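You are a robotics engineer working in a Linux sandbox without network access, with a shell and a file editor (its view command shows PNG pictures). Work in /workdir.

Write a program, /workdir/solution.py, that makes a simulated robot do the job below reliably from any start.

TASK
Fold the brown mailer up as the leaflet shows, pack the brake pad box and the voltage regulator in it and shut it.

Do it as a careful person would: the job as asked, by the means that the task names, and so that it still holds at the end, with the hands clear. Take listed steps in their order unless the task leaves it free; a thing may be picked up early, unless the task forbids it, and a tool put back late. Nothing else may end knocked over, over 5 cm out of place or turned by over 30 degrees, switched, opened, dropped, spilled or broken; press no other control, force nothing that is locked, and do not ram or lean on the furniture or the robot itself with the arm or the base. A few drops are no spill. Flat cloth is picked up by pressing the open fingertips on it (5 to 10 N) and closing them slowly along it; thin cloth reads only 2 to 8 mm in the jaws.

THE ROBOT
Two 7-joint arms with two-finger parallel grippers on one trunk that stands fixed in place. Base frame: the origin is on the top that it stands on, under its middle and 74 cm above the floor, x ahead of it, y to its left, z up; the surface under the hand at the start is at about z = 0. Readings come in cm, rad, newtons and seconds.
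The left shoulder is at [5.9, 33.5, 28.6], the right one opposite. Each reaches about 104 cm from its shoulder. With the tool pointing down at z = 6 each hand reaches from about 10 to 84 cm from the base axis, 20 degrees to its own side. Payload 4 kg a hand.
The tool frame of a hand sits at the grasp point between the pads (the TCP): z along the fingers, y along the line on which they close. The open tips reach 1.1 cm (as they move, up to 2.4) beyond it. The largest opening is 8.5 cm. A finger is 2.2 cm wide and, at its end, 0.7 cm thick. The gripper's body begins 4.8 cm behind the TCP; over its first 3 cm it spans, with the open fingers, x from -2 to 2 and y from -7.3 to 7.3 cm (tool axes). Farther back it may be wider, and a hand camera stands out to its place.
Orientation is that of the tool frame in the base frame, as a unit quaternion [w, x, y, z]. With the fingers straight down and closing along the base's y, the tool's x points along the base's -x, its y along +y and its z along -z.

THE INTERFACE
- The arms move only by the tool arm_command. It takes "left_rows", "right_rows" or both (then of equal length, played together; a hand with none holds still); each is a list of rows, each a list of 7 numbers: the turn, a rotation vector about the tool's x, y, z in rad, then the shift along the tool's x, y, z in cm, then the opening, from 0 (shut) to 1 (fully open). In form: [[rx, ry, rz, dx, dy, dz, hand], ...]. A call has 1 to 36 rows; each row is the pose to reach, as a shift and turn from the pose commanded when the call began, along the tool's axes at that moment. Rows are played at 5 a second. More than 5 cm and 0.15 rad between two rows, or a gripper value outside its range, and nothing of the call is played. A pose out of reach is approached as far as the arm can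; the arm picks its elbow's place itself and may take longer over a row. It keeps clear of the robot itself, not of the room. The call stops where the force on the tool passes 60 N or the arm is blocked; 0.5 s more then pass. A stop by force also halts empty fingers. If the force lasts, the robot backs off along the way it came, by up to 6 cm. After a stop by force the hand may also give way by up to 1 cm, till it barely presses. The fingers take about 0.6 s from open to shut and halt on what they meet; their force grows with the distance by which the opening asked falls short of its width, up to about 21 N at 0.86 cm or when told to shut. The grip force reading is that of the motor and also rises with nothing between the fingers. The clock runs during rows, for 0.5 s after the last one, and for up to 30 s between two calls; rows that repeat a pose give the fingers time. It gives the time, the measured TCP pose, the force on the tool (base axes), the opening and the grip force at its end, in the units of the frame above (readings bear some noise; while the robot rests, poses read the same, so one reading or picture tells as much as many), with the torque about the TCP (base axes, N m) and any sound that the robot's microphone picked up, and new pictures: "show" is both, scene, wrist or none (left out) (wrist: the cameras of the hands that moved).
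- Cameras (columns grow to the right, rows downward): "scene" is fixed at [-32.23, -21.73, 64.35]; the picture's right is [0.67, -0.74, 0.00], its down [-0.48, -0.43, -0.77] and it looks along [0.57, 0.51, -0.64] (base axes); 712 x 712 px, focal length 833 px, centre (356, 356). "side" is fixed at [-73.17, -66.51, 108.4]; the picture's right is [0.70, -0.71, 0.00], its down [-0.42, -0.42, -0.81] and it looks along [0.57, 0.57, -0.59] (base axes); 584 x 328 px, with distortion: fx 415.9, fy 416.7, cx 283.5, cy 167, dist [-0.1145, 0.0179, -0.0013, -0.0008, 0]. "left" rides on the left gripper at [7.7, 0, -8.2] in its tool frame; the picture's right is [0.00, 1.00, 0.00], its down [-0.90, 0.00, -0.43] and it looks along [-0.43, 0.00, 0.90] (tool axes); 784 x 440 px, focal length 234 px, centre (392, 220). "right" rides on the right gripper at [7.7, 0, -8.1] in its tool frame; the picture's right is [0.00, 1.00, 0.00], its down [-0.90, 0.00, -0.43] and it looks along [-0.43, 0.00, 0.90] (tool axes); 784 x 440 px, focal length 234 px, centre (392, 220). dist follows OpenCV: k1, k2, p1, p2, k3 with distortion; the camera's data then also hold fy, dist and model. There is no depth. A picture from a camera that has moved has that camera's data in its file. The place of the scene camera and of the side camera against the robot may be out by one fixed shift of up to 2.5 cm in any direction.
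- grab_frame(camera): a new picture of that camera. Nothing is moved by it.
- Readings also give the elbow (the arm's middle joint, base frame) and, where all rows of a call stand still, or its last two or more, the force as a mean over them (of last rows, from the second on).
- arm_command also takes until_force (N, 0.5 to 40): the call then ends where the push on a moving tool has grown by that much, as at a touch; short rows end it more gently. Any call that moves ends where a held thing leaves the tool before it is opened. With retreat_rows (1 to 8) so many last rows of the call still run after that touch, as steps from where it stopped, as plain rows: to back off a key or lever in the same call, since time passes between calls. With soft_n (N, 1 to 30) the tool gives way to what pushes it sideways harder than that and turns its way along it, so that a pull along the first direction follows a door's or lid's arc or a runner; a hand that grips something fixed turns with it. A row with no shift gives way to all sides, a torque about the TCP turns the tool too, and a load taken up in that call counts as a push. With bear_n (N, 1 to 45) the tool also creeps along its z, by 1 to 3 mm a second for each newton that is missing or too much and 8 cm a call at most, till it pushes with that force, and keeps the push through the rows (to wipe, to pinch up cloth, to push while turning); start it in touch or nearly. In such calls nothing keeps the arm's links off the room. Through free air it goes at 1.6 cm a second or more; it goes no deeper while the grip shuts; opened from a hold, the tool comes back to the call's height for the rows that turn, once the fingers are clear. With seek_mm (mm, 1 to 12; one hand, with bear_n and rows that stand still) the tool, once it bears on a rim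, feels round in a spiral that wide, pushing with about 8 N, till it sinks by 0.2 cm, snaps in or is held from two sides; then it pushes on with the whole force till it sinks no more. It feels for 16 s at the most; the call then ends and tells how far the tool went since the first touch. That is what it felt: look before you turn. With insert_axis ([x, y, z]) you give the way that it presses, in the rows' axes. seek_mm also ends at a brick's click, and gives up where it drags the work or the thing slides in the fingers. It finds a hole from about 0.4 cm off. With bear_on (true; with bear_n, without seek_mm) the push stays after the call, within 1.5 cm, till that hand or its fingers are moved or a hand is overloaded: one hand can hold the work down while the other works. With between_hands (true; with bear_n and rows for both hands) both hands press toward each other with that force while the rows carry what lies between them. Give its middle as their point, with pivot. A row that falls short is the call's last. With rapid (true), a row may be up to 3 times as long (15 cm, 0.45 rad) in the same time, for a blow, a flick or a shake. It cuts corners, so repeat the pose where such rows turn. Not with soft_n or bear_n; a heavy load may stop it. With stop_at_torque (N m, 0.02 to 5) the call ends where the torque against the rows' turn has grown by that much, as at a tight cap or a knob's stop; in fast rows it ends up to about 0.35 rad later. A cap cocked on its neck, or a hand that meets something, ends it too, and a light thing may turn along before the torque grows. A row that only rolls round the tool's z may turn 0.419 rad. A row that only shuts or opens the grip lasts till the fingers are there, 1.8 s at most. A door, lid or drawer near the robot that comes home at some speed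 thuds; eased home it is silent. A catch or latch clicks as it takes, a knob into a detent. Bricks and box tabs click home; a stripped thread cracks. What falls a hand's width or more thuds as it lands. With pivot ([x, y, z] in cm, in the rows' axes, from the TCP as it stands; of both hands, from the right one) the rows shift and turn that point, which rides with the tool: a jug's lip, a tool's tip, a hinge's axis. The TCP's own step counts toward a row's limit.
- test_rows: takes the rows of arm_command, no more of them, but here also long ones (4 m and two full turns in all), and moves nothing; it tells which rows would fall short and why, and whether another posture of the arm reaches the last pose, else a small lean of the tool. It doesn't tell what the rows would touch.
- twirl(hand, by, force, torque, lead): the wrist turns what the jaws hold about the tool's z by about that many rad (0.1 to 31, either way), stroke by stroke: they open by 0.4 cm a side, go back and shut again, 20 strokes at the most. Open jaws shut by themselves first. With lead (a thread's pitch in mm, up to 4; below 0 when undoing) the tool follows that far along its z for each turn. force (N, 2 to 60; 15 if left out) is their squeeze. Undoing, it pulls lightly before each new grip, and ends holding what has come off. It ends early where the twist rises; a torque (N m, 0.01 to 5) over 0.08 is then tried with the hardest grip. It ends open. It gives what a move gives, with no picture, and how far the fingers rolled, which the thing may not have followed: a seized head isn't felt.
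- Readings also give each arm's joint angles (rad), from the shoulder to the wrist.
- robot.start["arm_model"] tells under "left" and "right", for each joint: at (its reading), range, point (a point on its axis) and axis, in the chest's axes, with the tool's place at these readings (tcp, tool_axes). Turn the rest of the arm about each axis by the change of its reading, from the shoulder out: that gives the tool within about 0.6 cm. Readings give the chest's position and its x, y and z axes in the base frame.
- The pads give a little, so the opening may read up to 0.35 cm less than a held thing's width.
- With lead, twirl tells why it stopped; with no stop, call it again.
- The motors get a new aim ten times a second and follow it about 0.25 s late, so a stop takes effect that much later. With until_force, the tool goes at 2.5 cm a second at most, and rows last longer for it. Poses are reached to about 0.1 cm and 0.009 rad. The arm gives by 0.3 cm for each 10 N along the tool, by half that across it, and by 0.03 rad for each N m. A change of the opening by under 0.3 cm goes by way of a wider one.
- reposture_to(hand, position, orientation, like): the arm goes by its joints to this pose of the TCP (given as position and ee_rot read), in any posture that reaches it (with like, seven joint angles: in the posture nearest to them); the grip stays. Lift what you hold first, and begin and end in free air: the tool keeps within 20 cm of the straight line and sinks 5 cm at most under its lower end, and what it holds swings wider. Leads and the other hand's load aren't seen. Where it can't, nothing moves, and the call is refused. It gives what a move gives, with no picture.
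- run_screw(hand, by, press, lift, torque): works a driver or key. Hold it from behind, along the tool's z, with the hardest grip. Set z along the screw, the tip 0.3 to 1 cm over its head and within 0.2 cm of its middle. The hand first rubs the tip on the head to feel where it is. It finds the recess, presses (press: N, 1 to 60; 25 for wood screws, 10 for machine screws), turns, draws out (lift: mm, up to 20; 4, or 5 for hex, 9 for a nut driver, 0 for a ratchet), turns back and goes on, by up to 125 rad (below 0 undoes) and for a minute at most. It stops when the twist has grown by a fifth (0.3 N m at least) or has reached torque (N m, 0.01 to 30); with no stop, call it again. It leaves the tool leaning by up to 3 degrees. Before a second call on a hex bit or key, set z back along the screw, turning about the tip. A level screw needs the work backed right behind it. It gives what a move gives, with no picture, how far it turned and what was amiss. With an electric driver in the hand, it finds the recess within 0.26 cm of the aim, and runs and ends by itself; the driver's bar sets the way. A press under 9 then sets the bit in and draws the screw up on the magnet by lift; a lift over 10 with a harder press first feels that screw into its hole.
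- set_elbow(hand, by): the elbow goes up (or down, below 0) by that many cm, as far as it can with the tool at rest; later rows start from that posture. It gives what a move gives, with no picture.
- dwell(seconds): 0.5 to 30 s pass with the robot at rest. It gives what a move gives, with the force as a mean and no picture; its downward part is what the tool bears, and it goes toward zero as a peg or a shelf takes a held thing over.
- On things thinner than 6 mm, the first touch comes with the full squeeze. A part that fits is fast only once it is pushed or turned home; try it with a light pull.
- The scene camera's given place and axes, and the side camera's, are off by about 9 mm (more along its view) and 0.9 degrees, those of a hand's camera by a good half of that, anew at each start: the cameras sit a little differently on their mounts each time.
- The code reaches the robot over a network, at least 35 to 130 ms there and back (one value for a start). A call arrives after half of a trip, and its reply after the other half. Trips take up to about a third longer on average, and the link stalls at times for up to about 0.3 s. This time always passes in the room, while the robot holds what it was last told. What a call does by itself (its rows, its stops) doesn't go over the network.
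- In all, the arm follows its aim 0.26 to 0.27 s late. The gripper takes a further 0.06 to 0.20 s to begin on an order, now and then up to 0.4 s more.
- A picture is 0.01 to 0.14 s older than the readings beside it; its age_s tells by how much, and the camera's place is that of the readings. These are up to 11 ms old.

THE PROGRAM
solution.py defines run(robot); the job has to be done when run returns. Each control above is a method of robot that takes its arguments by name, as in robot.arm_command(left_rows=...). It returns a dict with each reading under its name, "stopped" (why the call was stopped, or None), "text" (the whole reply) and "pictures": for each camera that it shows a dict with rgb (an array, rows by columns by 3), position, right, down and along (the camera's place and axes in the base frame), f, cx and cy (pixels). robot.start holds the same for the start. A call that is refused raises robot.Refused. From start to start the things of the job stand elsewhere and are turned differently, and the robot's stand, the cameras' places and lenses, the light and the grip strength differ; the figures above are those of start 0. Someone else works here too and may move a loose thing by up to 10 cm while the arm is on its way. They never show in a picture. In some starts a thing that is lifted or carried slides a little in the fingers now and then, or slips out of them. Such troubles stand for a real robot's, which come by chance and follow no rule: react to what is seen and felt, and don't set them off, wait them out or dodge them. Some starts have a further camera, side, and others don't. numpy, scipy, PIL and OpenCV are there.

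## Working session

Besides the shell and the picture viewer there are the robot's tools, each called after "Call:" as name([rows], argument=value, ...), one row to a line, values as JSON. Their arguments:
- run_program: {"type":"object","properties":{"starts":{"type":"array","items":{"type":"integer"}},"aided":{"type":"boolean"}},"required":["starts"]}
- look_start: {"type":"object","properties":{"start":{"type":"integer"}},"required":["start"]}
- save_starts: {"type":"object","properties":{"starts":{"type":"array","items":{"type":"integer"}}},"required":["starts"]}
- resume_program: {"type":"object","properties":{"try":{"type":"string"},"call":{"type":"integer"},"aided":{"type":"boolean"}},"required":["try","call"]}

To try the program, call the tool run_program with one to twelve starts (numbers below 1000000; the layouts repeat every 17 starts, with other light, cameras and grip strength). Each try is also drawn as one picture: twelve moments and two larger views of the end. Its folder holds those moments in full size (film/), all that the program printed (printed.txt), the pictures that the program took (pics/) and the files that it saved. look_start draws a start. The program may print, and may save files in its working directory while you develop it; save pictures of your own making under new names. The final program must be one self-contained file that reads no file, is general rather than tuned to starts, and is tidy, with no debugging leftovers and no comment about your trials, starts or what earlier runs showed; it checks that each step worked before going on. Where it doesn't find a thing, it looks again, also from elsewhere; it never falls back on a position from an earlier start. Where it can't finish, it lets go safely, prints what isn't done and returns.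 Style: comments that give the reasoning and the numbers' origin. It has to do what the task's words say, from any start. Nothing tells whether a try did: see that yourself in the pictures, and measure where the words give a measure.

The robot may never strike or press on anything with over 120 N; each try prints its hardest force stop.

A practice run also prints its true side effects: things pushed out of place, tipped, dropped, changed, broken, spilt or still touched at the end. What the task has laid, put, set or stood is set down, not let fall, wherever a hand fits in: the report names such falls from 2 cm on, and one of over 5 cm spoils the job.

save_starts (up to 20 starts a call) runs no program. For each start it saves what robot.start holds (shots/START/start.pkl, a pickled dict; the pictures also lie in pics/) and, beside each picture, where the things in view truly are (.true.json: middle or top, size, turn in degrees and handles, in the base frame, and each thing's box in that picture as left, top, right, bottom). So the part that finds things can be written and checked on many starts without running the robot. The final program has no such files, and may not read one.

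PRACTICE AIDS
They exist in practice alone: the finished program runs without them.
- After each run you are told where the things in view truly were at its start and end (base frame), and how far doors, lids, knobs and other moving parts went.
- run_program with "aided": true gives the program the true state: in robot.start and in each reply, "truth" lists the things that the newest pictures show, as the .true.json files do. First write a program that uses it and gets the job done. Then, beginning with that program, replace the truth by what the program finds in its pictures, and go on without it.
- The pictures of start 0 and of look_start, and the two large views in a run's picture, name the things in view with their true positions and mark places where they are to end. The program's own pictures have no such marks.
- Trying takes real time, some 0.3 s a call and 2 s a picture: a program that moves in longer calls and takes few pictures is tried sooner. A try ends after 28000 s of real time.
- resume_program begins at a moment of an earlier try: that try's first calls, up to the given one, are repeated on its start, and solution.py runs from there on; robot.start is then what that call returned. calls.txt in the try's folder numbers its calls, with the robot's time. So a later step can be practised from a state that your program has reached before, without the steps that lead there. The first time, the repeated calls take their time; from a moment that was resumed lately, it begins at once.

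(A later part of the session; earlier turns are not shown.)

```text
truly, at the start (base frame, cm): brown mailer middle [8.6, 17.5, 0.2], turned -80.0 degrees; brake pad box middle [34.3, -3.4, 0.9], turned -90.0 degrees; brown mailer inside top [9.0, 17.6, 0.3], turned -80.0 degrees; voltage regulator middle [26.8, 35.6, 0.9], turned -18.0 degrees; mailer leaflet middle [52.9, 17.0, 13.3], turned -95.0 degrees; brown mailer right lid wing middle [26.5, 10.5, 0.2], turned to 0.0 degrees (shut 90.0, open 0.0); brown mailer tuck flap middle [32.5, 21.7, 0.2], turned to -0.0 degrees (shut 90.0, open 0.0); brown mailer right back ear middle [18.5, 8.3, 0.2], turned to 0.0 degrees (shut 90.0, open 0.0); red plug middle [23.2, -11.4, 0.7], turned -90.0 degrees; brown mailer lid middle [24.8, 20.4, 0.2], turned to -0.0 degrees (shut 90.0, open 0.0); red plug middle [23.2, -16.6, 0.7], turned -90.0 degrees; brown mailer back wall middle [16.8, 19.0, 0.2], turned to -0.0 degrees (shut 90.0, open 0.0); brown mailer right inner wall middle [11.9, -1.1, 0.2], turned to -0.0 degrees (shut 90.0, open 0.0); brown mailer right wall top middle [11.3, 2.3, 0.2], turned to -0.0 degrees (shut 90.0, open 0.0); brown mailer right outer wall middle [10.7, 5.7, 0.2], turned to -0.0 degrees (shut 90.0, open 0.0); blue plug middle [23.2, -19.9, 0.7], turned -90.0 degrees
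truly, at the end (base frame, cm): brown mailer middle [24.9, 18.5, 0.2], turned -90.0 degrees; brake pad box middle [25.2, 22.4, 1.2], turned 1.0 degrees; brown mailer inside top [25.3, 18.5, 0.3], turned -90.0 degrees; voltage regulator middle [26.0, 15.2, 1.2], turned -1.0 degrees; red plug middle [23.2, -11.4, 0.7], turned -90.0 degrees; brown mailer right wall top middle [24.9, 9.9, 6.4], turned to 93.5 degrees (shut 90.0, open 0.0); red plug middle [23.2, -16.6, 0.7], turned -90.0 degrees; brown mailer left wall top middle [24.9, 27.0, 6.4], turned to 94.1 degrees (shut 90.0, open 0.0); blue plug middle [23.2, -19.9, 0.7], turned -90.0 degrees; brown mailer right back ear middle [27.7, 10.0, 3.1], turned to 89.5 degrees (shut 90.0, open 0.0); brown mailer right outer wall middle [24.9, 9.6, 3.3], turned to 89.6 degrees (shut 90.0, open 0.0); brown mailer left back ear middle [27.7, 27.0, 3.1], turned to 89.5 degrees (shut 90.0, open 0.0); brown mailer right lid wing middle [25.1, 11.0, 3.9], turned to 94.8 degrees (shut 90.0, open 0.0); brown mailer right inner wall middle [24.9, 10.3, 3.3], turned to 85.8 degrees (shut 90.0, open 0.0); brown mailer left outer wall middle [24.9, 27.3, 3.3], turned to 89.6 degrees (shut 90.0, open 0.0); blue plug middle [23.2, -25.1, 0.7], turned -90.0 degrees
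truly, parts that move: brown mailer right lid wing turns from 90 (shut) to 0 (open) degrees: 0 at the start, -0.1 to 172 on the way, 94.8 at the end; brown mailer tuck flap turns from 90 (shut) to 0 (open) degrees: -0 at the start, -28.3 to 109.4 on the way, 88 at the end; brown mailer right back ear turns from 90 (shut) to 0 (open) degrees: 0 at the start, -60.4 to 172 on the way, 89.5 at the end; brown mailer lid turns from 90 (shut) to 0 (open) degrees: -0 at the start, -46.6 to 91.5 on the way, 91.4 at the end; brown mailer back wall turns from 90 (shut) to 0 (open) degrees: -0 at the start, -0.1 to 158.8 on the way, 91.2 at the end; brown mailer right inner wall turns from 90 (shut) to 0 (open) degrees: -0 at the start, -0 to 109.6 on the way, 85.8 at the end; brown mailer right wall top turns from 90 (shut) to 0 (open) degrees: -0 at the start, -0 to 96.8 on the way, 93.5 at the end; brown mailer right outer wall turns from 90 (shut) to 0 (open) degrees: -0 at the start, -0 to 90.7 on the way, 89.6 at the end
The mailer is folded, packed and shut.

start 82: the program ran to its end; ended at 1239 s after 468 calls; force stops 0; side effects: none; picture: runs/064_start82/film.png
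truly, at the start (base frame, cm): brown mailer middle [5.5, 15.7, 0.2], turned -98.0 degrees; brake pad box middle [30.2, 0.1, 0.9], turned 14.0 degrees; brown mailer inside top [5.9, 15.6, 0.3], turned -98.0 degrees; voltage regulator middle [20.7, 41.3, 0.9], turned 147.0 degrees; mailer leaflet middle [49.8, 18.6, 13.3], turned -86.0 degrees; brown mailer tuck flap middle [29.5, 12.4, 0.2], turned to -0.0 degrees (shut 90.0, open 0.0); brown mailer right lid wing middle [20.4, 3.5, 0.2], turned to 0.0 degrees (shut 90.0, open 0.0); red plug middle [23.2, -11.4, 0.7], turned -90.0 degrees; brown mailer lid middle [21.8, 13.4, 0.2], turned to -0.0 degrees (shut 90.0, open 0.0); red plug middle [23.2, -16.6, 0.7], turned -90.0 degrees; blue plug middle [23.2, -19.9, 0.7], turned -90.0 degrees; brown mailer right back ear middle [12.1, 3.9, 0.2], turned to 0.0 degrees (shut 90.0, open 0.0); brown mailer left lid wing middle [23.1, 23.3, 0.2], turned to 0.0 degrees (shut 90.0, open 0.0); brown mailer back wall middle [13.7, 14.5, 0.2], turned to -0.0 degrees (shut 90.0, open 0.0); blue plug middle [23.2, -25.1, 0.7], turned -90.0 degrees; red lead middle [11.4, -14.0, 0.3]
truly, at the end (base frame, cm): brown mailer middle [24.2, 19.2, 0.2], turned -90.0 degrees; brake pad box middle [24.7, 22.5, 1.2], turned 0.0 degrees; brown mailer inside top [24.6, 19.2, 0.3], turned -90.0 degrees; voltage regulator middle [24.8, 15.5, 1.2], turned 180.0 degrees; red plug middle [23.2, -11.4, 0.7], turned -90.0 degrees; red plug middle [23.2, -16.6, 0.7], turned -90.0 degrees; brown mailer right wall top middle [24.2, 10.7, 6.4], turned to 92.0 degrees (shut 90.0, open 0.0); brown mailer left wall top middle [24.2, 27.7, 6.4], turned to 92.9 degrees (shut 90.0, open 0.0); blue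 plug middle [23.2, -19.9, 0.7], turned -90.0 degrees; brown mailer left back ear middle [27.1, 27.7, 3.1], turned to 89.5 degrees (shut 90.0, open 0.0); brown mailer right outer wall middle [24.2, 10.3, 3.3], turned to 89.6 degrees (shut 90.0, open 0.0); blue plug middle [23.2, -25.1, 0.7], turned -90.0 degrees; brown mailer left outer wall middle [24.2, 28.0, 3.3], turned to 89.6 degrees (shut 90.0, open 0.0); brown mailer left lid wing middle [24.4, 26.7, 3.9], turned to 94.2 degrees (shut 90.0, open 0.0); brown mailer right inner wall middle [24.2, 11.0, 3.4], turned to 87.4 degrees (shut 90.0, open 0.0); brown mailer right lid wing middle [24.3, 11.9, 4.0], turned to 101.2 degrees (shut 90.0, open 0.0)
truly, parts that move: brown mailer tuck flap turns from 90 (shut) to 0 (open) degrees: -0 at the start, -28.8 to 114.9 on the way, 88.1 at the end; brown mailer right lid wing turns from 90 (shut) to 0 (open) degrees: 0 at the start, 0 to 172 on the way, 101.2 at the end; brown mailer lid turns from 90 (shut) to 0 (open) degrees: -0 at the start, -45.4 to 91.5 on the way, 91.4 at the end; brown mailer right back ear turns from 90 (shut) to 0 (open) degrees: 0 at the start, -61.8 to 172 on the way, 89.4 at the end; brown mailer left lid wing turns from 90 (shut) to 0 (open) degrees: 0 at the start, -0.7 to 172 on the way, 94.2 at the end; brown mailer back wall turns from 90 (shut) to 0 (open) degrees: -0 at the start, -0.1 to 158.9 on the way, 91.2 at the end; brown mailer right outer wall turns from 90 (shut) to 0 (open) degrees: -0 at the start, -0 to 90.7 on the way, 89.6 at the end; brown mailer right wall top turns from 90 (shut) to 0 (open) degrees: -0 at the start, -0 to 93.8 on the way, 92 at the end
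The mailer is folded, packed and shut.

start 83: the program ran to its end; ended at 279 s after 80 calls; force stops 0; side effects: none; picture: runs/064_start83/film.png
truly, at the start (base frame, cm): brown mailer middle [10.2, 15.8, 0.2], turned -82.0 degrees; brake pad box middle [23.7, -4.9, 0.9], turned -17.0 degrees; brown mailer inside top [10.6, 15.9, 0.3], turned -82.0 degrees; voltage regulator middle [20.6, 40.4, 0.9], turned -83.0 degrees; mailer leaflet middle [48.5, 14.5, 13.3], turned -92.0 degrees; brown mailer right lid wing middle [27.8, 8.2, 0.2], turned to 0.0 degrees (shut 90.0, open 0.0); brown mailer tuck flap middle [34.1, 19.2, 0.2], turned to -0.0 degrees (shut 90.0, open 0.0); red plug middle [23.2, -11.4, 0.7], turned -90.0 degrees; brown mailer right back ear middle [19.7, 6.3, 0.2], turned to 0.0 degrees (shut 90.0, open 0.0); brown mailer left lid wing middle [25.0, 28.0, 0.2], turned to 0.0 degrees (shut 90.0, open 0.0); brown mailer lid middle [26.5, 18.1, 0.2], turned to -0.0 degrees (shut 90.0, open 0.0); red plug middle [23.2, -16.6, 0.7], turned -90.0 degrees; brown mailer back wall middle [18.4, 17.0, 0.2], turned to -0.0 degrees (shut 90.0, open 0.0); blue plug middle [23.2, -19.9, 0.7], turned -90.0 degrees; brown mailer right inner wall middle [12.8, -2.9, 0.2], turned to -0.0 degrees (shut 90.0, open 0.0); brown mailer right wall top middle [12.3, 0.5, 0.2], turned to -0.0 degrees (shut 90.0, open 0.0)
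truly, at the end (base frame, cm): brown mailer middle [10.2, 15.8, 0.2], turned -82.0 degrees; brake pad box middle [34.8, -21.5, 0.9], turned 0.0 degrees; brown mailer inside top [10.6, 15.9, 0.3], turned -82.0 degrees; voltage regulator middle [20.6, 40.4, 0.9], turned -83.0 degrees; red plug middle [23.2, -11.4, 0.7], turned -90.0 degrees; red plug middle [23.2, -16.6, 0.7], turned -90.0 degrees; blue plug middle [23.2, -19.9, 0.7], turned -90.0 degrees; blue plug middle [23.2, -25.1, 0.7], turned -90.0 degrees; brown mailer right lid wing middle [27.8, 8.2, 0.2], turned to 0.0 degrees (shut 90.0, open 0.0); mailer leaflet middle [48.5, 14.5, 13.3], turned -92.0 degrees; brown mailer right back ear middle [19.7, 6.3, 0.2], turned to 0.0 degrees (shut 90.0, open 0.0); brown mailer right inner wall middle [12.8, -2.9, 0.2], turned to -0.0 degrees (shut 90.0, open 0.0); red lead middle [11.4, -14.0, 0.3]; brown mailer left lid wing middle [25.0, 28.0, 0.2], turned to 0.0 degrees (shut 90.0, open 0.0); brown mailer right wall top middle [12.3, 0.5, 0.2], turned to -0.0 degrees (shut 90.0, open 0.0); blue lead middle [11.5, -22.5, 0.3]
truly, parts that move: brown mailer right lid wing turns from 90 (shut) to 0 (open) degrees: 0 at the start, 0 to 0 on the way, 0 at the end; brown mailer tuck flap turns from 90 (shut) to 0 (open) degrees: -0 at the start, -0 to -0 on the way, -0 at the end; brown mailer right back ear turns from 90 (shut) to 0 (open) degrees: 0 at the start, 0 to 0 on the way, 0 at the end; brown mailer left lid wing turns from 90 (shut) to 0 (open) degrees: 0 at the start, 0 to 0 on the way, 0 at the end; brown mailer lid turns from 90 (shut) to 0 (open) degrees: -0 at the start, -0 to -0 on the way, -0 at the end; brown mailer back wall turns from 90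 (shut) to 0 (open) degrees: -0 at the start, -0 to -0 on the way, -0 at the end; brown mailer right inner wall turns from 90 (shut) to 0 (open) degrees: -0 at the start, -0 to -0 on the way, -0 at the end; brown mailer right wall top turns from 90 (shut) to 0 (open) degrees: -0 at the start, -0 to -0 on the way, -0 at the end
Trying to set the voltage regulator aside: the left arm does not reach its pose
Trying to set the voltage regulator aside: the left arm does not reach its pose
Trying to set the voltage regulator aside: the left arm does not reach its pose
Not done: set the voltage regulator aside; fold up the back wall; fold up the front wall; fold in the right front ear; fold in the right back ear; fold in the left front ear; fold in the left back ear; roll over the left side wall; roll over the right side wall; pack the brake pad box; pack the voltage regulator; shut the lid

start 84: the program ran to its end; ended at 1343 s after 515 calls; force stops 0; side effects: none; picture: runs/064_start84/film.png
truly, at the start (base frame, cm): brown mailer middle [8.2, 15.8, 0.2], turned -76.0 degrees; brake pad box middle [27.3, -1.5, 0.9], turned 12.0 degrees; brown mailer inside top [8.6, 15.9, 0.3], turned -76.0 degrees; voltage regulator middle [22.3, 37.2, 0.9], turned -36.0 degrees; mailer leaflet middle [48.5, 21.8, 13.3], turned -87.0 degrees; brown mailer right lid wing middle [26.6, 10.1, 0.2], turned to 0.0 degrees (shut 90.0, open 0.0); red plug middle [23.2, -11.4, 0.7], turned -90.0 degrees; brown mailer right back ear middle [18.7, 7.4, 0.2], turned to 0.0 degrees (shut 90.0, open 0.0); red plug middle [23.2, -16.6, 0.7], turned -90.0 degrees; brown mailer tuck flap middle [31.7, 21.7, 0.2], turned to -0.0 degrees (shut 90.0, open 0.0); blue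 plug middle [23.2, -19.9, 0.7], turned -90.0 degrees; brown mailer lid middle [24.1, 19.8, 0.2], turned to -0.0 degrees (shut 90.0, open 0.0); brown mailer right inner wall middle [12.8, -2.5, 0.2], turned to -0.0 degrees (shut 90.0, open 0.0); brown mailer right wall top middle [12.0, 0.8, 0.2], turned to -0.0 degrees (shut 90.0, open 0.0); brown mailer right outer wall middle [11.1, 4.2, 0.2], turned to -0.0 degrees (shut 90.0, open 0.0); brown mailer back wall middle [16.3, 17.8, 0.2], turned to -0.0 degrees (shut 90.0, open 0.0)
truly, at the end (base frame, cm): brown mailer middle [24.6, 19.4, 0.2], turned -90.0 degrees; brake pad box middle [25.0, 23.1, 1.2], turned 0.0 degrees; brown mailer inside top [25.0, 19.5, 0.3], turned -90.0 degrees; voltage regulator middle [25.8, 15.9, 1.2], turned 1.0 degrees; red plug middle [23.2, -11.4, 0.7], turned -90.0 degrees; red plug middle [23.2, -16.6, 0.7], turned -90.0 degrees; brown mailer left wall top middle [24.6, 28.0, 6.4], turned to 93.2 degrees (shut 90.0, open 0.0); brown mailer right wall top middle [24.7, 10.9, 6.4], turned to 93.5 degrees (shut 90.0, open 0.0); blue plug middle [23.2, -19.9, 0.7], turned -90.0 degrees; brown mailer left outer wall middle [24.6, 28.3, 3.3], turned to 89.6 degrees (shut 90.0, open 0.0); blue plug middle [23.2, -25.1, 0.7], turned -90.0 degrees; brown mailer right back ear middle [27.5, 11.0, 3.1], turned to 89.5 degrees (shut 90.0, open 0.0); brown mailer left lid wing middle [24.7, 27.0, 3.9], turned to 93.0 degrees (shut 90.0, open 0.0); brown mailer right outer wall middle [24.7, 10.6, 3.3], turned to 89.6 degrees (shut 90.0, open 0.0); brown mailer left inner wall middle [24.6, 27.6, 3.4], turned to 86.1 degrees (shut 90.0, open 0.0); brown mailer right inner wall middle [24.7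, 11.3, 3.3], turned to 85.9 degrees (shut 90.0, open 0.0)
truly, parts that move: brown mailer right lid wing turns from 90 (shut) to 0 (open) degrees: 0 at the start, 0 to 172 on the way, 101.2 at the end; brown mailer right back ear turns from 90 (shut) to 0 (open) degrees: 0 at the start, -65.9 to 172 on the way, 89.5 at the end; brown mailer tuck flap turns from 90 (shut) to 0 (open) degrees: -0 at the start, -27.9 to 109.4 on the way, 88.1 at the end; brown mailer lid turns from 90 (shut) to 0 (open) degrees: -0 at the start, -48.5 to 91.5 on the way, 91.4 at the end; brown mailer right inner wall turns from 90 (shut) to 0 (open) degrees: -0 at the start, -0 to 109.7 on the way, 85.9 at the end; brown mailer right wall top turns from 90 (shut) to 0 (open) degrees: -0 at the start, -0 to 95.5 on the way, 93.5 at the end; brown mailer right outer wall turns from 90 (shut) to 0 (open) degrees: -0 at the start, -0 to 90.7 on the way, 89.6 at the end; brown mailer back wall turns from 90 (shut) to 0 (open) degrees: -0 at the start, -0.1 to 160.1 on the way, 91.2 at the end
Trying to pack the voltage regulator: stopped in row 8 (right hand): the held thing left the tool; the commanded pose is now the measured one
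The mailer is folded, packed and shut.

start 86: the program ran to its end; ended at 1285 s after 482 calls; force stops 0; side effects: none; picture: runs/064_start86/film.png
truly, at the start (base frame, cm): brown mailer middle [14.2, 12.8, 0.2], turned -79.0 degrees; brake pad box middle [28.9, -4.5, 0.9], turned -26.0 degrees; brown mailer inside top [14.6, 12.8, 0.3], turned -79.0 degrees; voltage regulator middle [32.1, 38.9, 0.9], turned 150.0 degrees; mailer leaflet middle [51.7, 19.7, 13.3], turned -90.0 degrees; brown mailer tuck flap middle [38.0, 17.3, 0.2], turned to -0.0 degrees (shut 90.0, open 0.0); brown mailer right lid wing middle [32.3, 6.0, 0.2], turned to 0.0 degrees (shut 90.0, open 0.0); brown mailer lid middle [30.4, 15.8, 0.2], turned to -0.0 degrees (shut 90.0, open 0.0); brown mailer right back ear middle [24.3, 3.7, 0.2], turned to 0.0 degrees (shut 90.0, open 0.0); brown mailer back wall middle [22.4, 14.3, 0.2], turned to -0.0 degrees (shut 90.0, open 0.0); brown mailer left lid wing middle [28.5, 25.7, 0.2], turned to 0.0 degrees (shut 90.0, open 0.0); red plug middle [23.2, -11.4, 0.7], turned -90.0 degrees; brown mailer right outer wall middle [16.5, 1.0, 0.2], turned to -0.0 degrees (shut 90.0, open 0.0); brown mailer left back ear middle [20.3, 24.9, 0.2], turned to 0.0 degrees (shut 90.0, open 0.0); brown mailer right wall top middle [17.1, -2.4, 0.2], turned to -0.0 degrees (shut 90.0, open 0.0); brown mailer right inner wall middle [17.8, -5.8, 0.2], turned to -0.0 degrees (shut 90.0, open 0.0)
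truly, at the end (base frame, cm): brown mailer middle [24.3, 19.0, 0.2], turned -89.0 degrees; brake pad box middle [24.5, 22.7, 1.2], turned 2.0 degrees; brown mailer inside top [24.7, 19.1, 0.3], turned -89.0 degrees; voltage regulator middle [24.4, 15.6, 1.2], turned 180.0 degrees; red plug middle [23.2, -11.4, 0.7], turned -90.0 degrees; red plug middle [23.2, -16.6, 0.7], turned -90.0 degrees; brown mailer right wall top middle [24.4, 10.5, 6.4], turned to 93.0 degrees (shut 90.0, open 0.0); brown mailer left wall top middle [24.2, 27.6, 6.4], turned to 93.6 degrees (shut 90.0, open 0.0); blue plug middle [23.2, -19.9, 0.7], turned -90.0 degrees; brown mailer right back ear middle [27.3, 10.6, 3.1], turned to 89.5 degrees (shut 90.0, open 0.0); brown mailer right outer wall middle [24.5, 10.2, 3.3], turned to 89.6 degrees (shut 90.0, open 0.0); brown mailer left back ear middle [27.1, 27.6, 3.1], turned to 89.5 degrees (shut 90.0, open 0.0); blue plug middle [23.2, -25.1, 0.7], turned -90.0 degrees; brown mailer left outer wall middle [24.2, 27.9, 3.3], turned to 89.6 degrees (shut 90.0, open 0.0); brown mailer right inner wall middle [24.4, 10.9, 3.4], turned to 86.3 degrees (shut 90.0, open 0.0); brown mailer right lid wing middle [24.6, 11.8, 4.0], turned to 101.3 degrees (shut 90.0, open 0.0)
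truly, parts that move: brown mailer tuck flap turns from 90 (shut) to 0 (open) degrees: -0 at the start, -29.1 to 109.2 on the way, 88 at the end; brown mailer right lid wing turns from 90 (shut) to 0 (open) degrees: 0 at the start, -0.3 to 172 on the way, 101.3 at the end; brown mailer lid turns from 90 (shut) to 0 (open) degrees: -0 at the start, -47 to 91.5 on the way, 91.4 at the end; brown mailer right back ear turns from 90 (shut) to 0 (open) degrees: 0 at the start, -63.5 to 172 on the way, 89.5 at the end; brown mailer back wall turns from 90 (shut) to 0 (open) degrees: -0 at the start, -0.1 to 159.8 on the way, 91.2 at the end; brown mailer left lid wing turns from 90 (shut) to 0 (open) degrees: 0 at the start, 0 to 172 on the way, 101.4 at the end; brown mailer right outer wall turns from 90 (shut) to 0 (open) degrees: -0 at the start, -0 to 90.7 on the way, 89.6 at the end; brown mailer left back ear turns from 90 (shut) to 0 (open) degrees: 0 at the start, -63.5 to 172 on the way, 89.5 at the end
The mailer is folded, packed and shut.

start 88: the program ran to its end; ended at 1373 s after 522 calls; force stops 0; side effects: none; picture: runs/064_start88/film.png
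truly, at the start (base frame, cm): brown mailer middle [14.1, 16.5, 0.2], turned -109.0 degrees; brake pad box middle [20.5, -4.3, 0.9], turned 72.0 degrees; brown mailer inside top [14.5, 16.4, 0.3], turned -109.0 degrees; voltage regulator middle [40.7, 39.0, 0.9], turned 47.0 degrees; mailer leaflet middle [53.5, 8.3, 13.3], turned -87.0 degrees; brown mailer tuck flap middle [37.0, 8.7, 0.2], turned to -0.0 degrees (shut 90.0, open 0.0); brown mailer lid middle [29.7, 11.2, 0.2], turned to -0.0 degrees (shut 90.0, open 0.0); brown mailer right lid wing middle [26.4, 1.8, 0.2], turned to 0.0 degrees (shut 90.0, open 0.0); brown mailer left lid wing middle [32.9, 20.7, 0.2], turned to 0.0 degrees (shut 90.0, open 0.0); brown mailer back wall middle [22.0, 13.8, 0.2], turned to -0.0 degrees (shut 90.0, open 0.0); brown mailer right back ear middle [18.3, 3.7, 0.2], turned to 0.0 degrees (shut 90.0, open 0.0); red plug middle [23.2, -11.4, 0.7], turned -90.0 degrees; brown mailer left back ear middle [25.3, 24.1, 0.2], turned to 0.0 degrees (shut 90.0, open 0.0); red plug middle [23.2, -16.6, 0.7], turned -90.0 degrees; blue plug middle [23.2, -19.9, 0.7], turned -90.0 degrees; brown mailer right outer wall middle [10.2, 5.2, 0.2], turned to -0.0 degrees (shut 90.0, open 0.0)
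truly, at the end (base frame, cm): brown mailer middle [24.9, 19.6, 0.2], turned -88.0 degrees; brake pad box middle [25.1, 23.4, 1.2], turned -177.0 degrees; brown mailer inside top [25.3, 19.6, 0.3], turned -88.0 degrees; voltage regulator middle [25.8, 16.1, 1.2], turned 2.0 degrees; red plug middle [23.1, -11.9, 0.7], turned -93.0 degrees; red plug middle [23.2, -16.6, 0.7], turned -90.0 degrees; brown mailer left wall top middle [24.6, 28.1, 6.4], turned to 93.0 degrees (shut 90.0, open 0.0); brown mailer right wall top middle [25.2, 11.1, 6.4], turned to 93.7 degrees (shut 90.0, open 0.0); blue plug middle [23.2, -19.9, 0.7], turned -90.0 degrees; brown mailer left back ear middle [27.4, 28.2, 3.1], turned to 89.5 degrees (shut 90.0, open 0.0); mailer leaflet middle [53.5, 8.3, 13.3], turned -87.0 degrees; brown mailer left outer wall middle [24.6, 28.5, 3.3], turned to 89.6 degrees (shut 90.0, open 0.0); blue plug middle [23.2, -25.1, 0.7], turned -90.0 degrees; brown mailer left lid wing middle [24.8, 27.1, 3.9], turned to 94.2 degrees (shut 90.0, open 0.0); brown mailer right back ear middle [28.0, 11.2, 3.1], turned to 89.5 degrees (shut 90.0, open 0.0); brown mailer right outer wall middle [25.2, 10.8, 3.3], turned to 89.6 degrees (shut 90.0, open 0.0)
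truly, parts that move: brown mailer tuck flap turns from 90 (shut) to 0 (open) degrees: -0 at the start, -29.1 to 111.1 on the way, 88.1 at the end; brown mailer lid turns from 90 (shut) to 0 (open) degrees: -0 at the start, -46.2 to 91.5 on the way, 91.4 at the end; brown mailer right lid wing turns from 90 (shut) to 0 (open) degrees: 0 at the start, -0.1 to 172 on the way, 94.3 at the end; brown mailer left lid wing turns from 90 (shut) to 0 (open) degrees: 0 at the start, 0 to 172 on the way, 94.2 at the end; brown mailer back wall turns from 90 (shut) to 0 (open) degrees: -0 at the start, -0.1 to 159.3 on the way, 91.2 at the end; brown mailer right back ear turns from 90 (shut) to 0 (open) degrees: 0 at the start, -61.6 to 172 on the way, 89.5 at the end; brown mailer left back ear turns from 90 (shut) to 0 (open) degrees: 0 at the start, -61.6 to 172 on the way, 89.5 at the end; brown mailer right outer wall turns from 90 (shut) to 0 (open) degrees: -0 at the start, -0 to 90.7 on the way, 89.6 at the end
Trying to set the brake pad box aside: stopped in row 10 (right hand): the held thing left the tool; the commanded pose is now the measured one
The mailer is folded, packed and shut.

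start 94: the program ran to its end; ended at 1408 s after 529 calls; force stops 0; side effects: none; picture: runs/064_start94/film.png
truly, at the start (base frame, cm): brown mailer middle [12.9, 14.8, 0.2], turned -90.0 degrees; brake pad box middle [31.0, -4.5, 0.9], turned -25.0 degrees; brown mailer inside top [13.3, 14.8, 0.3], turned -90.0 degrees; voltage regulator middle [25.4, 40.0, 0.9], turned -47.0 degrees; mailer leaflet middle [50.4, 16.1, 13.3], turned -87.0 degrees; brown mailer right lid wing middle [29.3, 4.7, 0.2], turned to 0.0 degrees (shut 90.0, open 0.0); brown mailer tuck flap middle [37.1, 14.7, 0.2], turned to -0.0 degrees (shut 90.0, open 0.0); brown mailer lid middle [29.4, 14.7, 0.2], turned to -0.0 degrees (shut 90.0, open 0.0); brown mailer right back ear middle [21.1, 4.0, 0.2], turned to 0.0 degrees (shut 90.0, open 0.0); brown mailer back wall middle [21.3, 14.8, 0.2], turned to -0.0 degrees (shut 90.0, open 0.0); brown mailer left lid wing middle [29.4, 24.7, 0.2], turned to 0.0 degrees (shut 90.0, open 0.0); red plug middle [23.2, -11.4, 0.7], turned -90.0 degrees; brown mailer right outer wall middle [12.9, 2.8, 0.2], turned to -0.0 degrees (shut 90.0, open 0.0); brown mailer right wall top middle [12.9, -0.7, 0.2], turned to -0.0 degrees (shut 90.0, open 0.0); brown mailer left back ear middle [21.1, 25.5, 0.2], turned to 0.0 degrees (shut 90.0, open 0.0); red plug middle [23.2, -16.6, 0.7], turned -90.0 degrees
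truly, at the end (base frame, cm): brown mailer middle [24.5, 19.2, 0.2], turned -91.0 degrees; brake pad box middle [24.8, 22.8, 1.2], turned 1.0 degrees; brown mailer inside top [24.9, 19.2, 0.3], turned -91.0 degrees; voltage regulator middle [25.5, 15.6, 1.2], turned -2.0 degrees; red plug middle [23.2, -11.4, 0.7], turned -90.0 degrees; red plug middle [23.2, -16.6, 0.7], turned -90.0 degrees; brown mailer right wall top middle [24.4, 10.7, 6.4], turned to 92.9 degrees (shut 90.0, open 0.0); brown mailer left wall top middle [24.6, 27.7, 6.4], turned to 93.5 degrees (shut 90.0, open 0.0); blue plug middle [23.2, -19.9, 0.7], turned -90.0 degrees; brown mailer right back ear middle [27.2, 10.7, 3.1], turned to 89.5 degrees (shut 90.0, open 0.0); brown mailer left back ear middle [27.4, 27.7, 3.1], turned to 89.5 degrees (shut 90.0, open 0.0); blue plug middle [23.2, -25.1, 0.7], turned -90.0 degrees; brown mailer right outer wall middle [24.4, 10.4, 3.3], turned to 89.6 degrees (shut 90.0, open 0.0); brown mailer left outer wall middle [24.6, 28.1, 3.3], turned to 89.6 degrees (shut 90.0, open 0.0); brown mailer right lid wing middle [24.5, 11.9, 3.9], turned to 98.9 degrees (shut 90.0, open 0.0); brown mailer right inner wall middle [24.4, 11.1, 3.4], turned to 86.5 degrees (shut 90.0, open 0.0)
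truly, parts that move: brown mailer right lid wing turns from 90 (shut) to 0 (open) degrees: 0 at the start, 0 to 172 on the way, 98.9 at the end; brown mailer tuck flap turns from 90 (shut) to 0 (open) degrees: -0 at the start, -28.6 to 108.2 on the way, 88 at the end; brown mailer lid turns from 90 (shut) to 0 (open) degrees: -0 at the start, -46 to 91.5 on the way, 91.4 at the end; brown mailer right back ear turns from 90 (shut) to 0 (open) degrees: 0 at the start, -63.9 to 172 on the way, 89.5 at the end; brown mailer back wall turns from 90 (shut) to 0 (open) degrees: -0 at the start, -0.1 to 159.9 on the way, 91.2 at the end; brown mailer left lid wing turns from 90 (shut) to 0 (open) degrees: 0 at the start, -0.4 to 172 on the way, 101.1 at the end; brown mailer right outer wall turns from 90 (shut) to 0 (open) degrees: -0 at the start, -0 to 90.7 on the way, 89.6 at the end; brown mailer right wall top turns from 90 (shut) to 0 (open) degrees: -0 at the start, -0 to 94 on the way, 92.9 at the end
Trying to set the brake pad box aside: stopped in row 10 (right hand): the held thing left the tool; the commanded pose is now the measured one
The mailer is folded, packed and shut.

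start 95: the program ran to its end; ended at 1336 s after 523 calls; force stops 0; side effects: none; picture: runs/064_start95/film.png
truly, at the start (base frame, cm): brown mailer middle [11.7, 16.3, 0.2], turned -73.0 degrees; brake pad box middle [29.8, -2.8, 0.9], turned 85.0 degrees; brown mailer inside top [12.1, 16.4, 0.3], turned -73.0 degrees; voltage regulator middle [25.0, 42.4, 0.9], turned 49.0 degrees; mailer leaflet middle [49.5, 18.0, 13.3], turned -82.0 degrees; brown mailer right lid wing middle [30.4, 11.6, 0.2], turned to 0.0 degrees (shut 90.0, open 0.0); brown mailer right back ear middle [22.7, 8.5, 0.2], turned to 0.0 degrees (shut 90.0, open 0.0); red plug middle [23.2, -11.4, 0.7], turned -90.0 degrees; brown mailer tuck flap middle [34.9, 23.5, 0.2], turned to -0.0 degrees (shut 90.0, open 0.0); brown mailer lid middle [27.4, 21.2, 0.2], turned to -0.0 degrees (shut 90.0, open 0.0); brown mailer right inner wall middle [17.3, -1.7, 0.2], turned to -0.0 degrees (shut 90.0, open 0.0); brown mailer right wall top middle [16.3, 1.5, 0.2], turned to -0.0 degrees (shut 90.0, open 0.0); brown mailer right outer wall middle [15.3, 4.9, 0.2], turned to -0.0 degrees (shut 90.0, open 0.0); brown mailer back wall middle [19.7, 18.8, 0.2], turned to -0.0 degrees (shut 90.0, open 0.0); red plug middle [23.2, -16.6, 0.7], turned -90.0 degrees; blue plug middle [23.2, -19.9, 0.7], turned -90.0 degrees
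truly, at the end (base frame, cm): brown mailer middle [25.1, 19.1, 0.2], turned -90.0 degrees; brake pad box middle [25.3, 22.9, 1.2], turned -180.0 degrees; voltage regulator middle [25.8, 15.7, 1.2], turned 1.0 degrees; red plug middle [23.2, -11.4, 0.7], turned -90.0 degrees; red plug middle [23.2, -16.6, 0.7], turned -90.0 degrees; brown mailer right wall top middle [25.2, 10.5, 6.4], turned to 92.3 degrees (shut 90.0, open 0.0); brown mailer left wall top middle [25.1, 27.6, 6.4], turned to 92.3 degrees (shut 90.0, open 0.0); blue plug middle [23.2, -19.9, 0.7], turned -90.0 degrees; brown mailer right back ear middle [28.0, 10.6, 3.1], turned to 89.5 degrees (shut 90.0, open 0.0); brown mailer right outer wall middle [25.2, 10.2, 3.3], turned to 89.6 degrees (shut 90.0, open 0.0); blue plug middle [23.2, -25.1, 0.7], turned -90.0 degrees; brown mailer left back ear middle [27.9, 27.6, 3.1], turned to 89.5 degrees (shut 90.0, open 0.0); brown mailer right lid wing middle [25.3, 11.5, 3.9], turned to 94.0 degrees (shut 90.0, open 0.0); brown mailer right inner wall middle [25.2, 10.9, 3.4], turned to 87.0 degrees (shut 90.0, open 0.0); brown mailer left outer wall middle [25.1, 27.9, 3.3], turned to 89.6 degrees (shut 90.0, open 0.0); brown mailer left inner wall middle [25.1, 27.2, 3.4], turned to 87.1 degrees (shut 90.0, open 0.0)
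truly, parts that move: brown mailer right lid wing turns from 90 (shut) to 0 (open) degrees: 0 at the start, -0.2 to 172 on the way, 94 at the end; brown mailer right back ear turns from 90 (shut) to 0 (open) degrees: 0 at the start, -59.3 to 172 on the way, 89.5 at the end; brown mailer tuck flap turns from 90 (shut) to 0 (open) degrees: -0 at the start, -27.7 to 108.4 on the way, 88 at the end; brown mailer lid turns from 90 (shut) to 0 (open) degrees: -0 at the start, -45.8 to 91.5 on the way, 91.4 at the end; brown mailer right inner wall turns from 90 (shut) to 0 (open) degrees: -0 at the start, -0 to 109.6 on the way, 87 at the end; brown mailer right wall top turns from 90 (shut) to 0 (open) degrees: -0 at the start, -0 to 94.1 on the way, 92.3 at the end; brown mailer right outer wall turns from 90 (shut) to 0 (open) degrees: -0 at the start, -0 to 90.7 on the way, 89.6 at the end; brown mailer back wall turns from 90 (shut) to 0 (open) degrees: -0 at the start, -0.1 to 158.5 on the way, 91.2 at the end
Trying to pack the brake pad box: stopped in row 11 (right hand): the held thing left the tool; the commanded pose is now the measured one
The mailer is folded, packed and shut.

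start 96: the program ran to its end; ended at 1322 s after 503 calls; force stops 0; side effects: none; picture: runs/064_start96/film.png
truly, at the start (base frame, cm): brown mailer middle [14.3, 16.2, 0.2], turned -65.0 degrees; brake pad box middle [34.1, -12.3, 0.9], turned 97.0 degrees; brown mailer inside top [14.7, 16.4, 0.3], turned -65.0 degrees; voltage regulator middle [26.4, 38.2, 0.9], turned 170.0 degrees; mailer leaflet middle [51.4, 20.3, 13.3], turned -84.0 degrees; brown mailer right lid wing middle [33.4, 14.0, 0.2], turned to 0.0 degrees (shut 90.0, open 0.0); brown mailer right back ear middle [26.2, 9.9, 0.2], turned to 0.0 degrees (shut 90.0, open 0.0); brown mailer right inner wall middle [22.2, -0.9, 0.2], turned to -0.0 degrees (shut 90.0, open 0.0); brown mailer right wall top middle [20.8, 2.1, 0.2], turned to -0.0 degrees (shut 90.0, open 0.0); brown mailer right outer wall middle [19.3, 5.3, 0.2], turned to -0.0 degrees (shut 90.0, open 0.0); brown mailer lid middle [29.3, 23.1, 0.2], turned to -0.0 degrees (shut 90.0, open 0.0); brown mailer tuck flap middle [36.3, 26.3, 0.2], turned to -0.0 degrees (shut 90.0, open 0.0); brown mailer back wall middle [21.9, 19.7, 0.2], turned to -0.0 degrees (shut 90.0, open 0.0); red plug middle [23.2, -11.4, 0.7], turned -90.0 degrees; red plug middle [23.2, -16.6, 0.7], turned -90.0 degrees; brown mailer right front ear middle [11.4, 3.0, 0.2], turned to -0.0 degrees (shut 90.0, open 0.0)
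truly, at the end (base frame, cm): brown mailer middle [24.4, 19.1, 0.2], turned -90.0 degrees; brake pad box middle [24.6, 22.8, 1.2], turned -178.0 degrees; brown mailer inside top [24.8, 19.1, 0.3], turned -90.0 degrees; voltage regulator middle [24.2, 15.5, 1.2], turned -180.0 degrees; red plug middle [23.2, -11.4, 0.7], turned -90.0 degrees; red plug middle [23.2, -16.6, 0.7], turned -90.0 degrees; brown mailer left wall top middle [24.3, 27.6, 6.4], turned to 93.4 degrees (shut 90.0, open 0.0); brown mailer right wall top middle [24.4, 10.6, 6.4], turned to 92.4 degrees (shut 90.0, open 0.0); blue plug middle [23.2, -19.9, 0.7], turned -90.0 degrees; brown mailer left back ear middle [27.2, 27.6, 3.1], turned to 89.5 degrees (shut 90.0, open 0.0); brown mailer left outer wall middle [24.3, 27.9, 3.3], turned to 89.6 degrees (shut 90.0, open 0.0); blue plug middle [23.2, -25.1, 0.7], turned -90.0 degrees; brown mailer right back ear middle [27.2, 10.6, 3.1], turned to 89.5 degrees (shut 90.0, open 0.0); brown mailer left inner wall middle [24.3, 27.2, 3.3], turned to 86.0 degrees (shut 90.0, open 0.0); brown mailer left lid wing middle [24.5, 26.3, 4.0], turned to 101.3 degrees (shut 90.0, open 0.0); brown mailer right outer wall middle [24.4, 10.2, 3.3], turned to 89.6 degrees (shut 90.0, open 0.0)
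truly, parts that move: brown mailer right lid wing turns from 90 (shut) to 0 (open) degrees: 0 at the start, -0.1 to 172 on the way, 93.3 at the end; brown mailer right back ear turns from 90 (shut) to 0 (open) degrees: 0 at the start, -71.8 to 172 on the way, 89.5 at the end; brown mailer right inner wall turns from 90 (shut) to 0 (open) degrees: -0 at the start, -0 to 109.7 on the way, 86.9 at the end; brown mailer right wall top turns from 90 (shut) to 0 (open) degrees: -0 at the start, -0 to 94.6 on the way, 92.4 at the end; brown mailer right outer wall turns from 90 (shut) to 0 (open) degrees: -0 at the start, -0 to 90.7 on the way, 89.6 at the end; brown mailer lid turns from 90 (shut) to 0 (open) degrees: -0 at the start, -48.2 to 91.5 on the way, 91.4 at the end; brown mailer tuck flap turns from 90 (shut) to 0 (open) degrees: -0 at the start, -28.2 to 112.8 on the way, 88.1 at the end; brown mailer back wall turns from 90 (shut) to 0 (open) degrees: -0 at the start, -0.1 to 161.8 on the way, 91.2 at the end
The mailer is folded, packed and shut.
```

```bash
cd /workdir/dev; cut -c1-300 ../runs/064_start83/log.txt | awk '/SURVEY/{print} /^STEP.*voltage/{p=1} p' | head -50
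```

```text
  SURVEY 0.98 (10.1 15.8 8) [-0.12, -0.02, -0.03] stands (38.6 15.0 -2) (32.6 -52.8 0) places (11.0 17.5 0) (28.3 17.5 0) (24.5 19.0 0) 0 (23.6 -4.8 343)>(34.3 -21.5 0)r (20.6 41.0 276)>(34.3 -11.5 0)r
STEP 36 set the voltage regulator aside 123.5 335
  37 park:355 R [32.9 -9.9 32 ] w8.50   | 
  39 travel:396 R [30 -35 34.1] w8.50   | 
  41 travel:396 L [20.7 40 17.6] err[-0 -0.01 5.83] w8.50  left hand out of reach, approached as far as the arm can: row 10 (row 10: joint 4 at its end (1 is at the shoulder); short by 2.8 cm and 0.0 rad) | 
PRINT Trying to set the voltage regulator aside: the left arm does not reach its pose
  42 let_go:1504 L [21 36.7 23.7] w8.50   | 
  43 park:355 L [34 48 32.1] w8.50   | 
  44 park:355 R [32.8 -9.8 31.9] err[-0.22 0.17 -0.14] w8.50   | 
  46 travel:396 R [22.2 -1.4 20.1] err[0.16 -0.23 0.09] w8.50   | 
  47 views_from:1191 R [21.9 -1.2 20 ] w8.50   | 
  49 park:355 R [32.8 -9.7 31.9] err[-0.2 0.28 -0.09] w8.50   | 
  51 travel:396 L [30.2 32.7 19.9] err[0.16 -0.11 -0.11] w8.50   | 
  52 views_from:1191 L [30.2 32.7 19.9] err[0.18 -0.08 -0.09] w8.50   | 
  54 park:355 L [34.2 47.9 32 ] w8.50   | 
  55 LOOK q[0.94] 10.1 15.8 8  ERR -0.12 -0.05 -0.08 
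  55 LOOK q[0.94] 10.1 15.8 8  ERR -0.12 -0.05 -0.08 
  57 travel:396 R [29.9 -35.2 33.9] err[-0.1 -0.21 -0.12] w8.50   | 
  59 travel:396 L [21 40 16.1] err[0.22 0.04 4.37] w8.50  left hand out of reach, approached as far as the arm can: row 10 (row 10: joint 4 at its end (1 is at the shoulder); short by 1.2 cm and 0.0 rad) | 
PRINT Trying to set the voltage regulator aside: the left arm does not reach its pose
  60 let_go:1504 L [21.3 36.6 22.1] err[-0.02 -0.14 -0.2 ] w8.50   | 
  61 park:355 L [34 47.8 31.8] err[0.01 -0.18 -0.18] w8.50   | 
  62 park:355 R [32.9 -9.8 32 ] w8.50   | 
  64 travel:396 R [21.8 -1.3 19.9] err[-0.19 -0.06 -0.14] w8.50   | 
  65 views_from:1191 R [21.8 -1.3 19.9] err[-0.16 -0.07 -0.1 ] w8.50   | 
  67 park:355 R [33.1 -10.1 32 ] w8.50   | 
  69 travel:396 L [30 32.5 20.1] err[0.02 -0.23 0.14] w8.50   | 
  70 views_from:1191 L [30 32.8 20 ] w8.50   | 
  72 park:355 L [33.9 48.3 31.8] err[-0.12 0.31 -0.22] w8.50   | 
  73 LOOK q[0.96] 10.1 15.8 8  ERR -0.10 -0.03 -0.06 
  73 LOOK q[0.96] 10.1 15.8 8  ERR -0.10 -0.03 -0.06 
  75 travel:396 R [30.1 -35 34.1] w8.50   | 
  77 travel:396 L [21 39.8 16 ] err[0.31 -0.21 4.2 ] w8.50  left hand out of reach, approached as far as the arm can: row 10 (row 10: joint 4 at its end (1 is at the shoulder); short by 1.1 cm and 0.0 rad) | 
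PRINT Trying to set the voltage regulator aside: the left arm does not reach its pose
  78 let_go:1504 L [21.2 36.7 22.2] err[-0.21 0.23 0.07] w8.50   | 
  79 park:355 L [34.2 48.1 31.9] err[0.17 0.09 -0.07] w8.50   | 
  80 park:355 R [32.9 -9.8 32 ] err[-0.07 0.19 -0.04] w8.50   | 
PRINT Not done: set the voltage regulator aside; fold up the back wall; fold up the front wall; fold in the right front ear; fold in the right back ear; fold in the left front ear; fold in the left back ear; roll over the left side wall; roll over the right side wall; pack the brake pad box; pack th
END 80 505 F=0 B=-0 L=-0 T=-0 lFe=-0 rFe=-0 lBe=0 rBe=0 lO=-0 lT=-0 lI=-0 rO=-0 rT=-0 rI=-0 lW=0 rW=0 x=10 y=16 yaw=8
```

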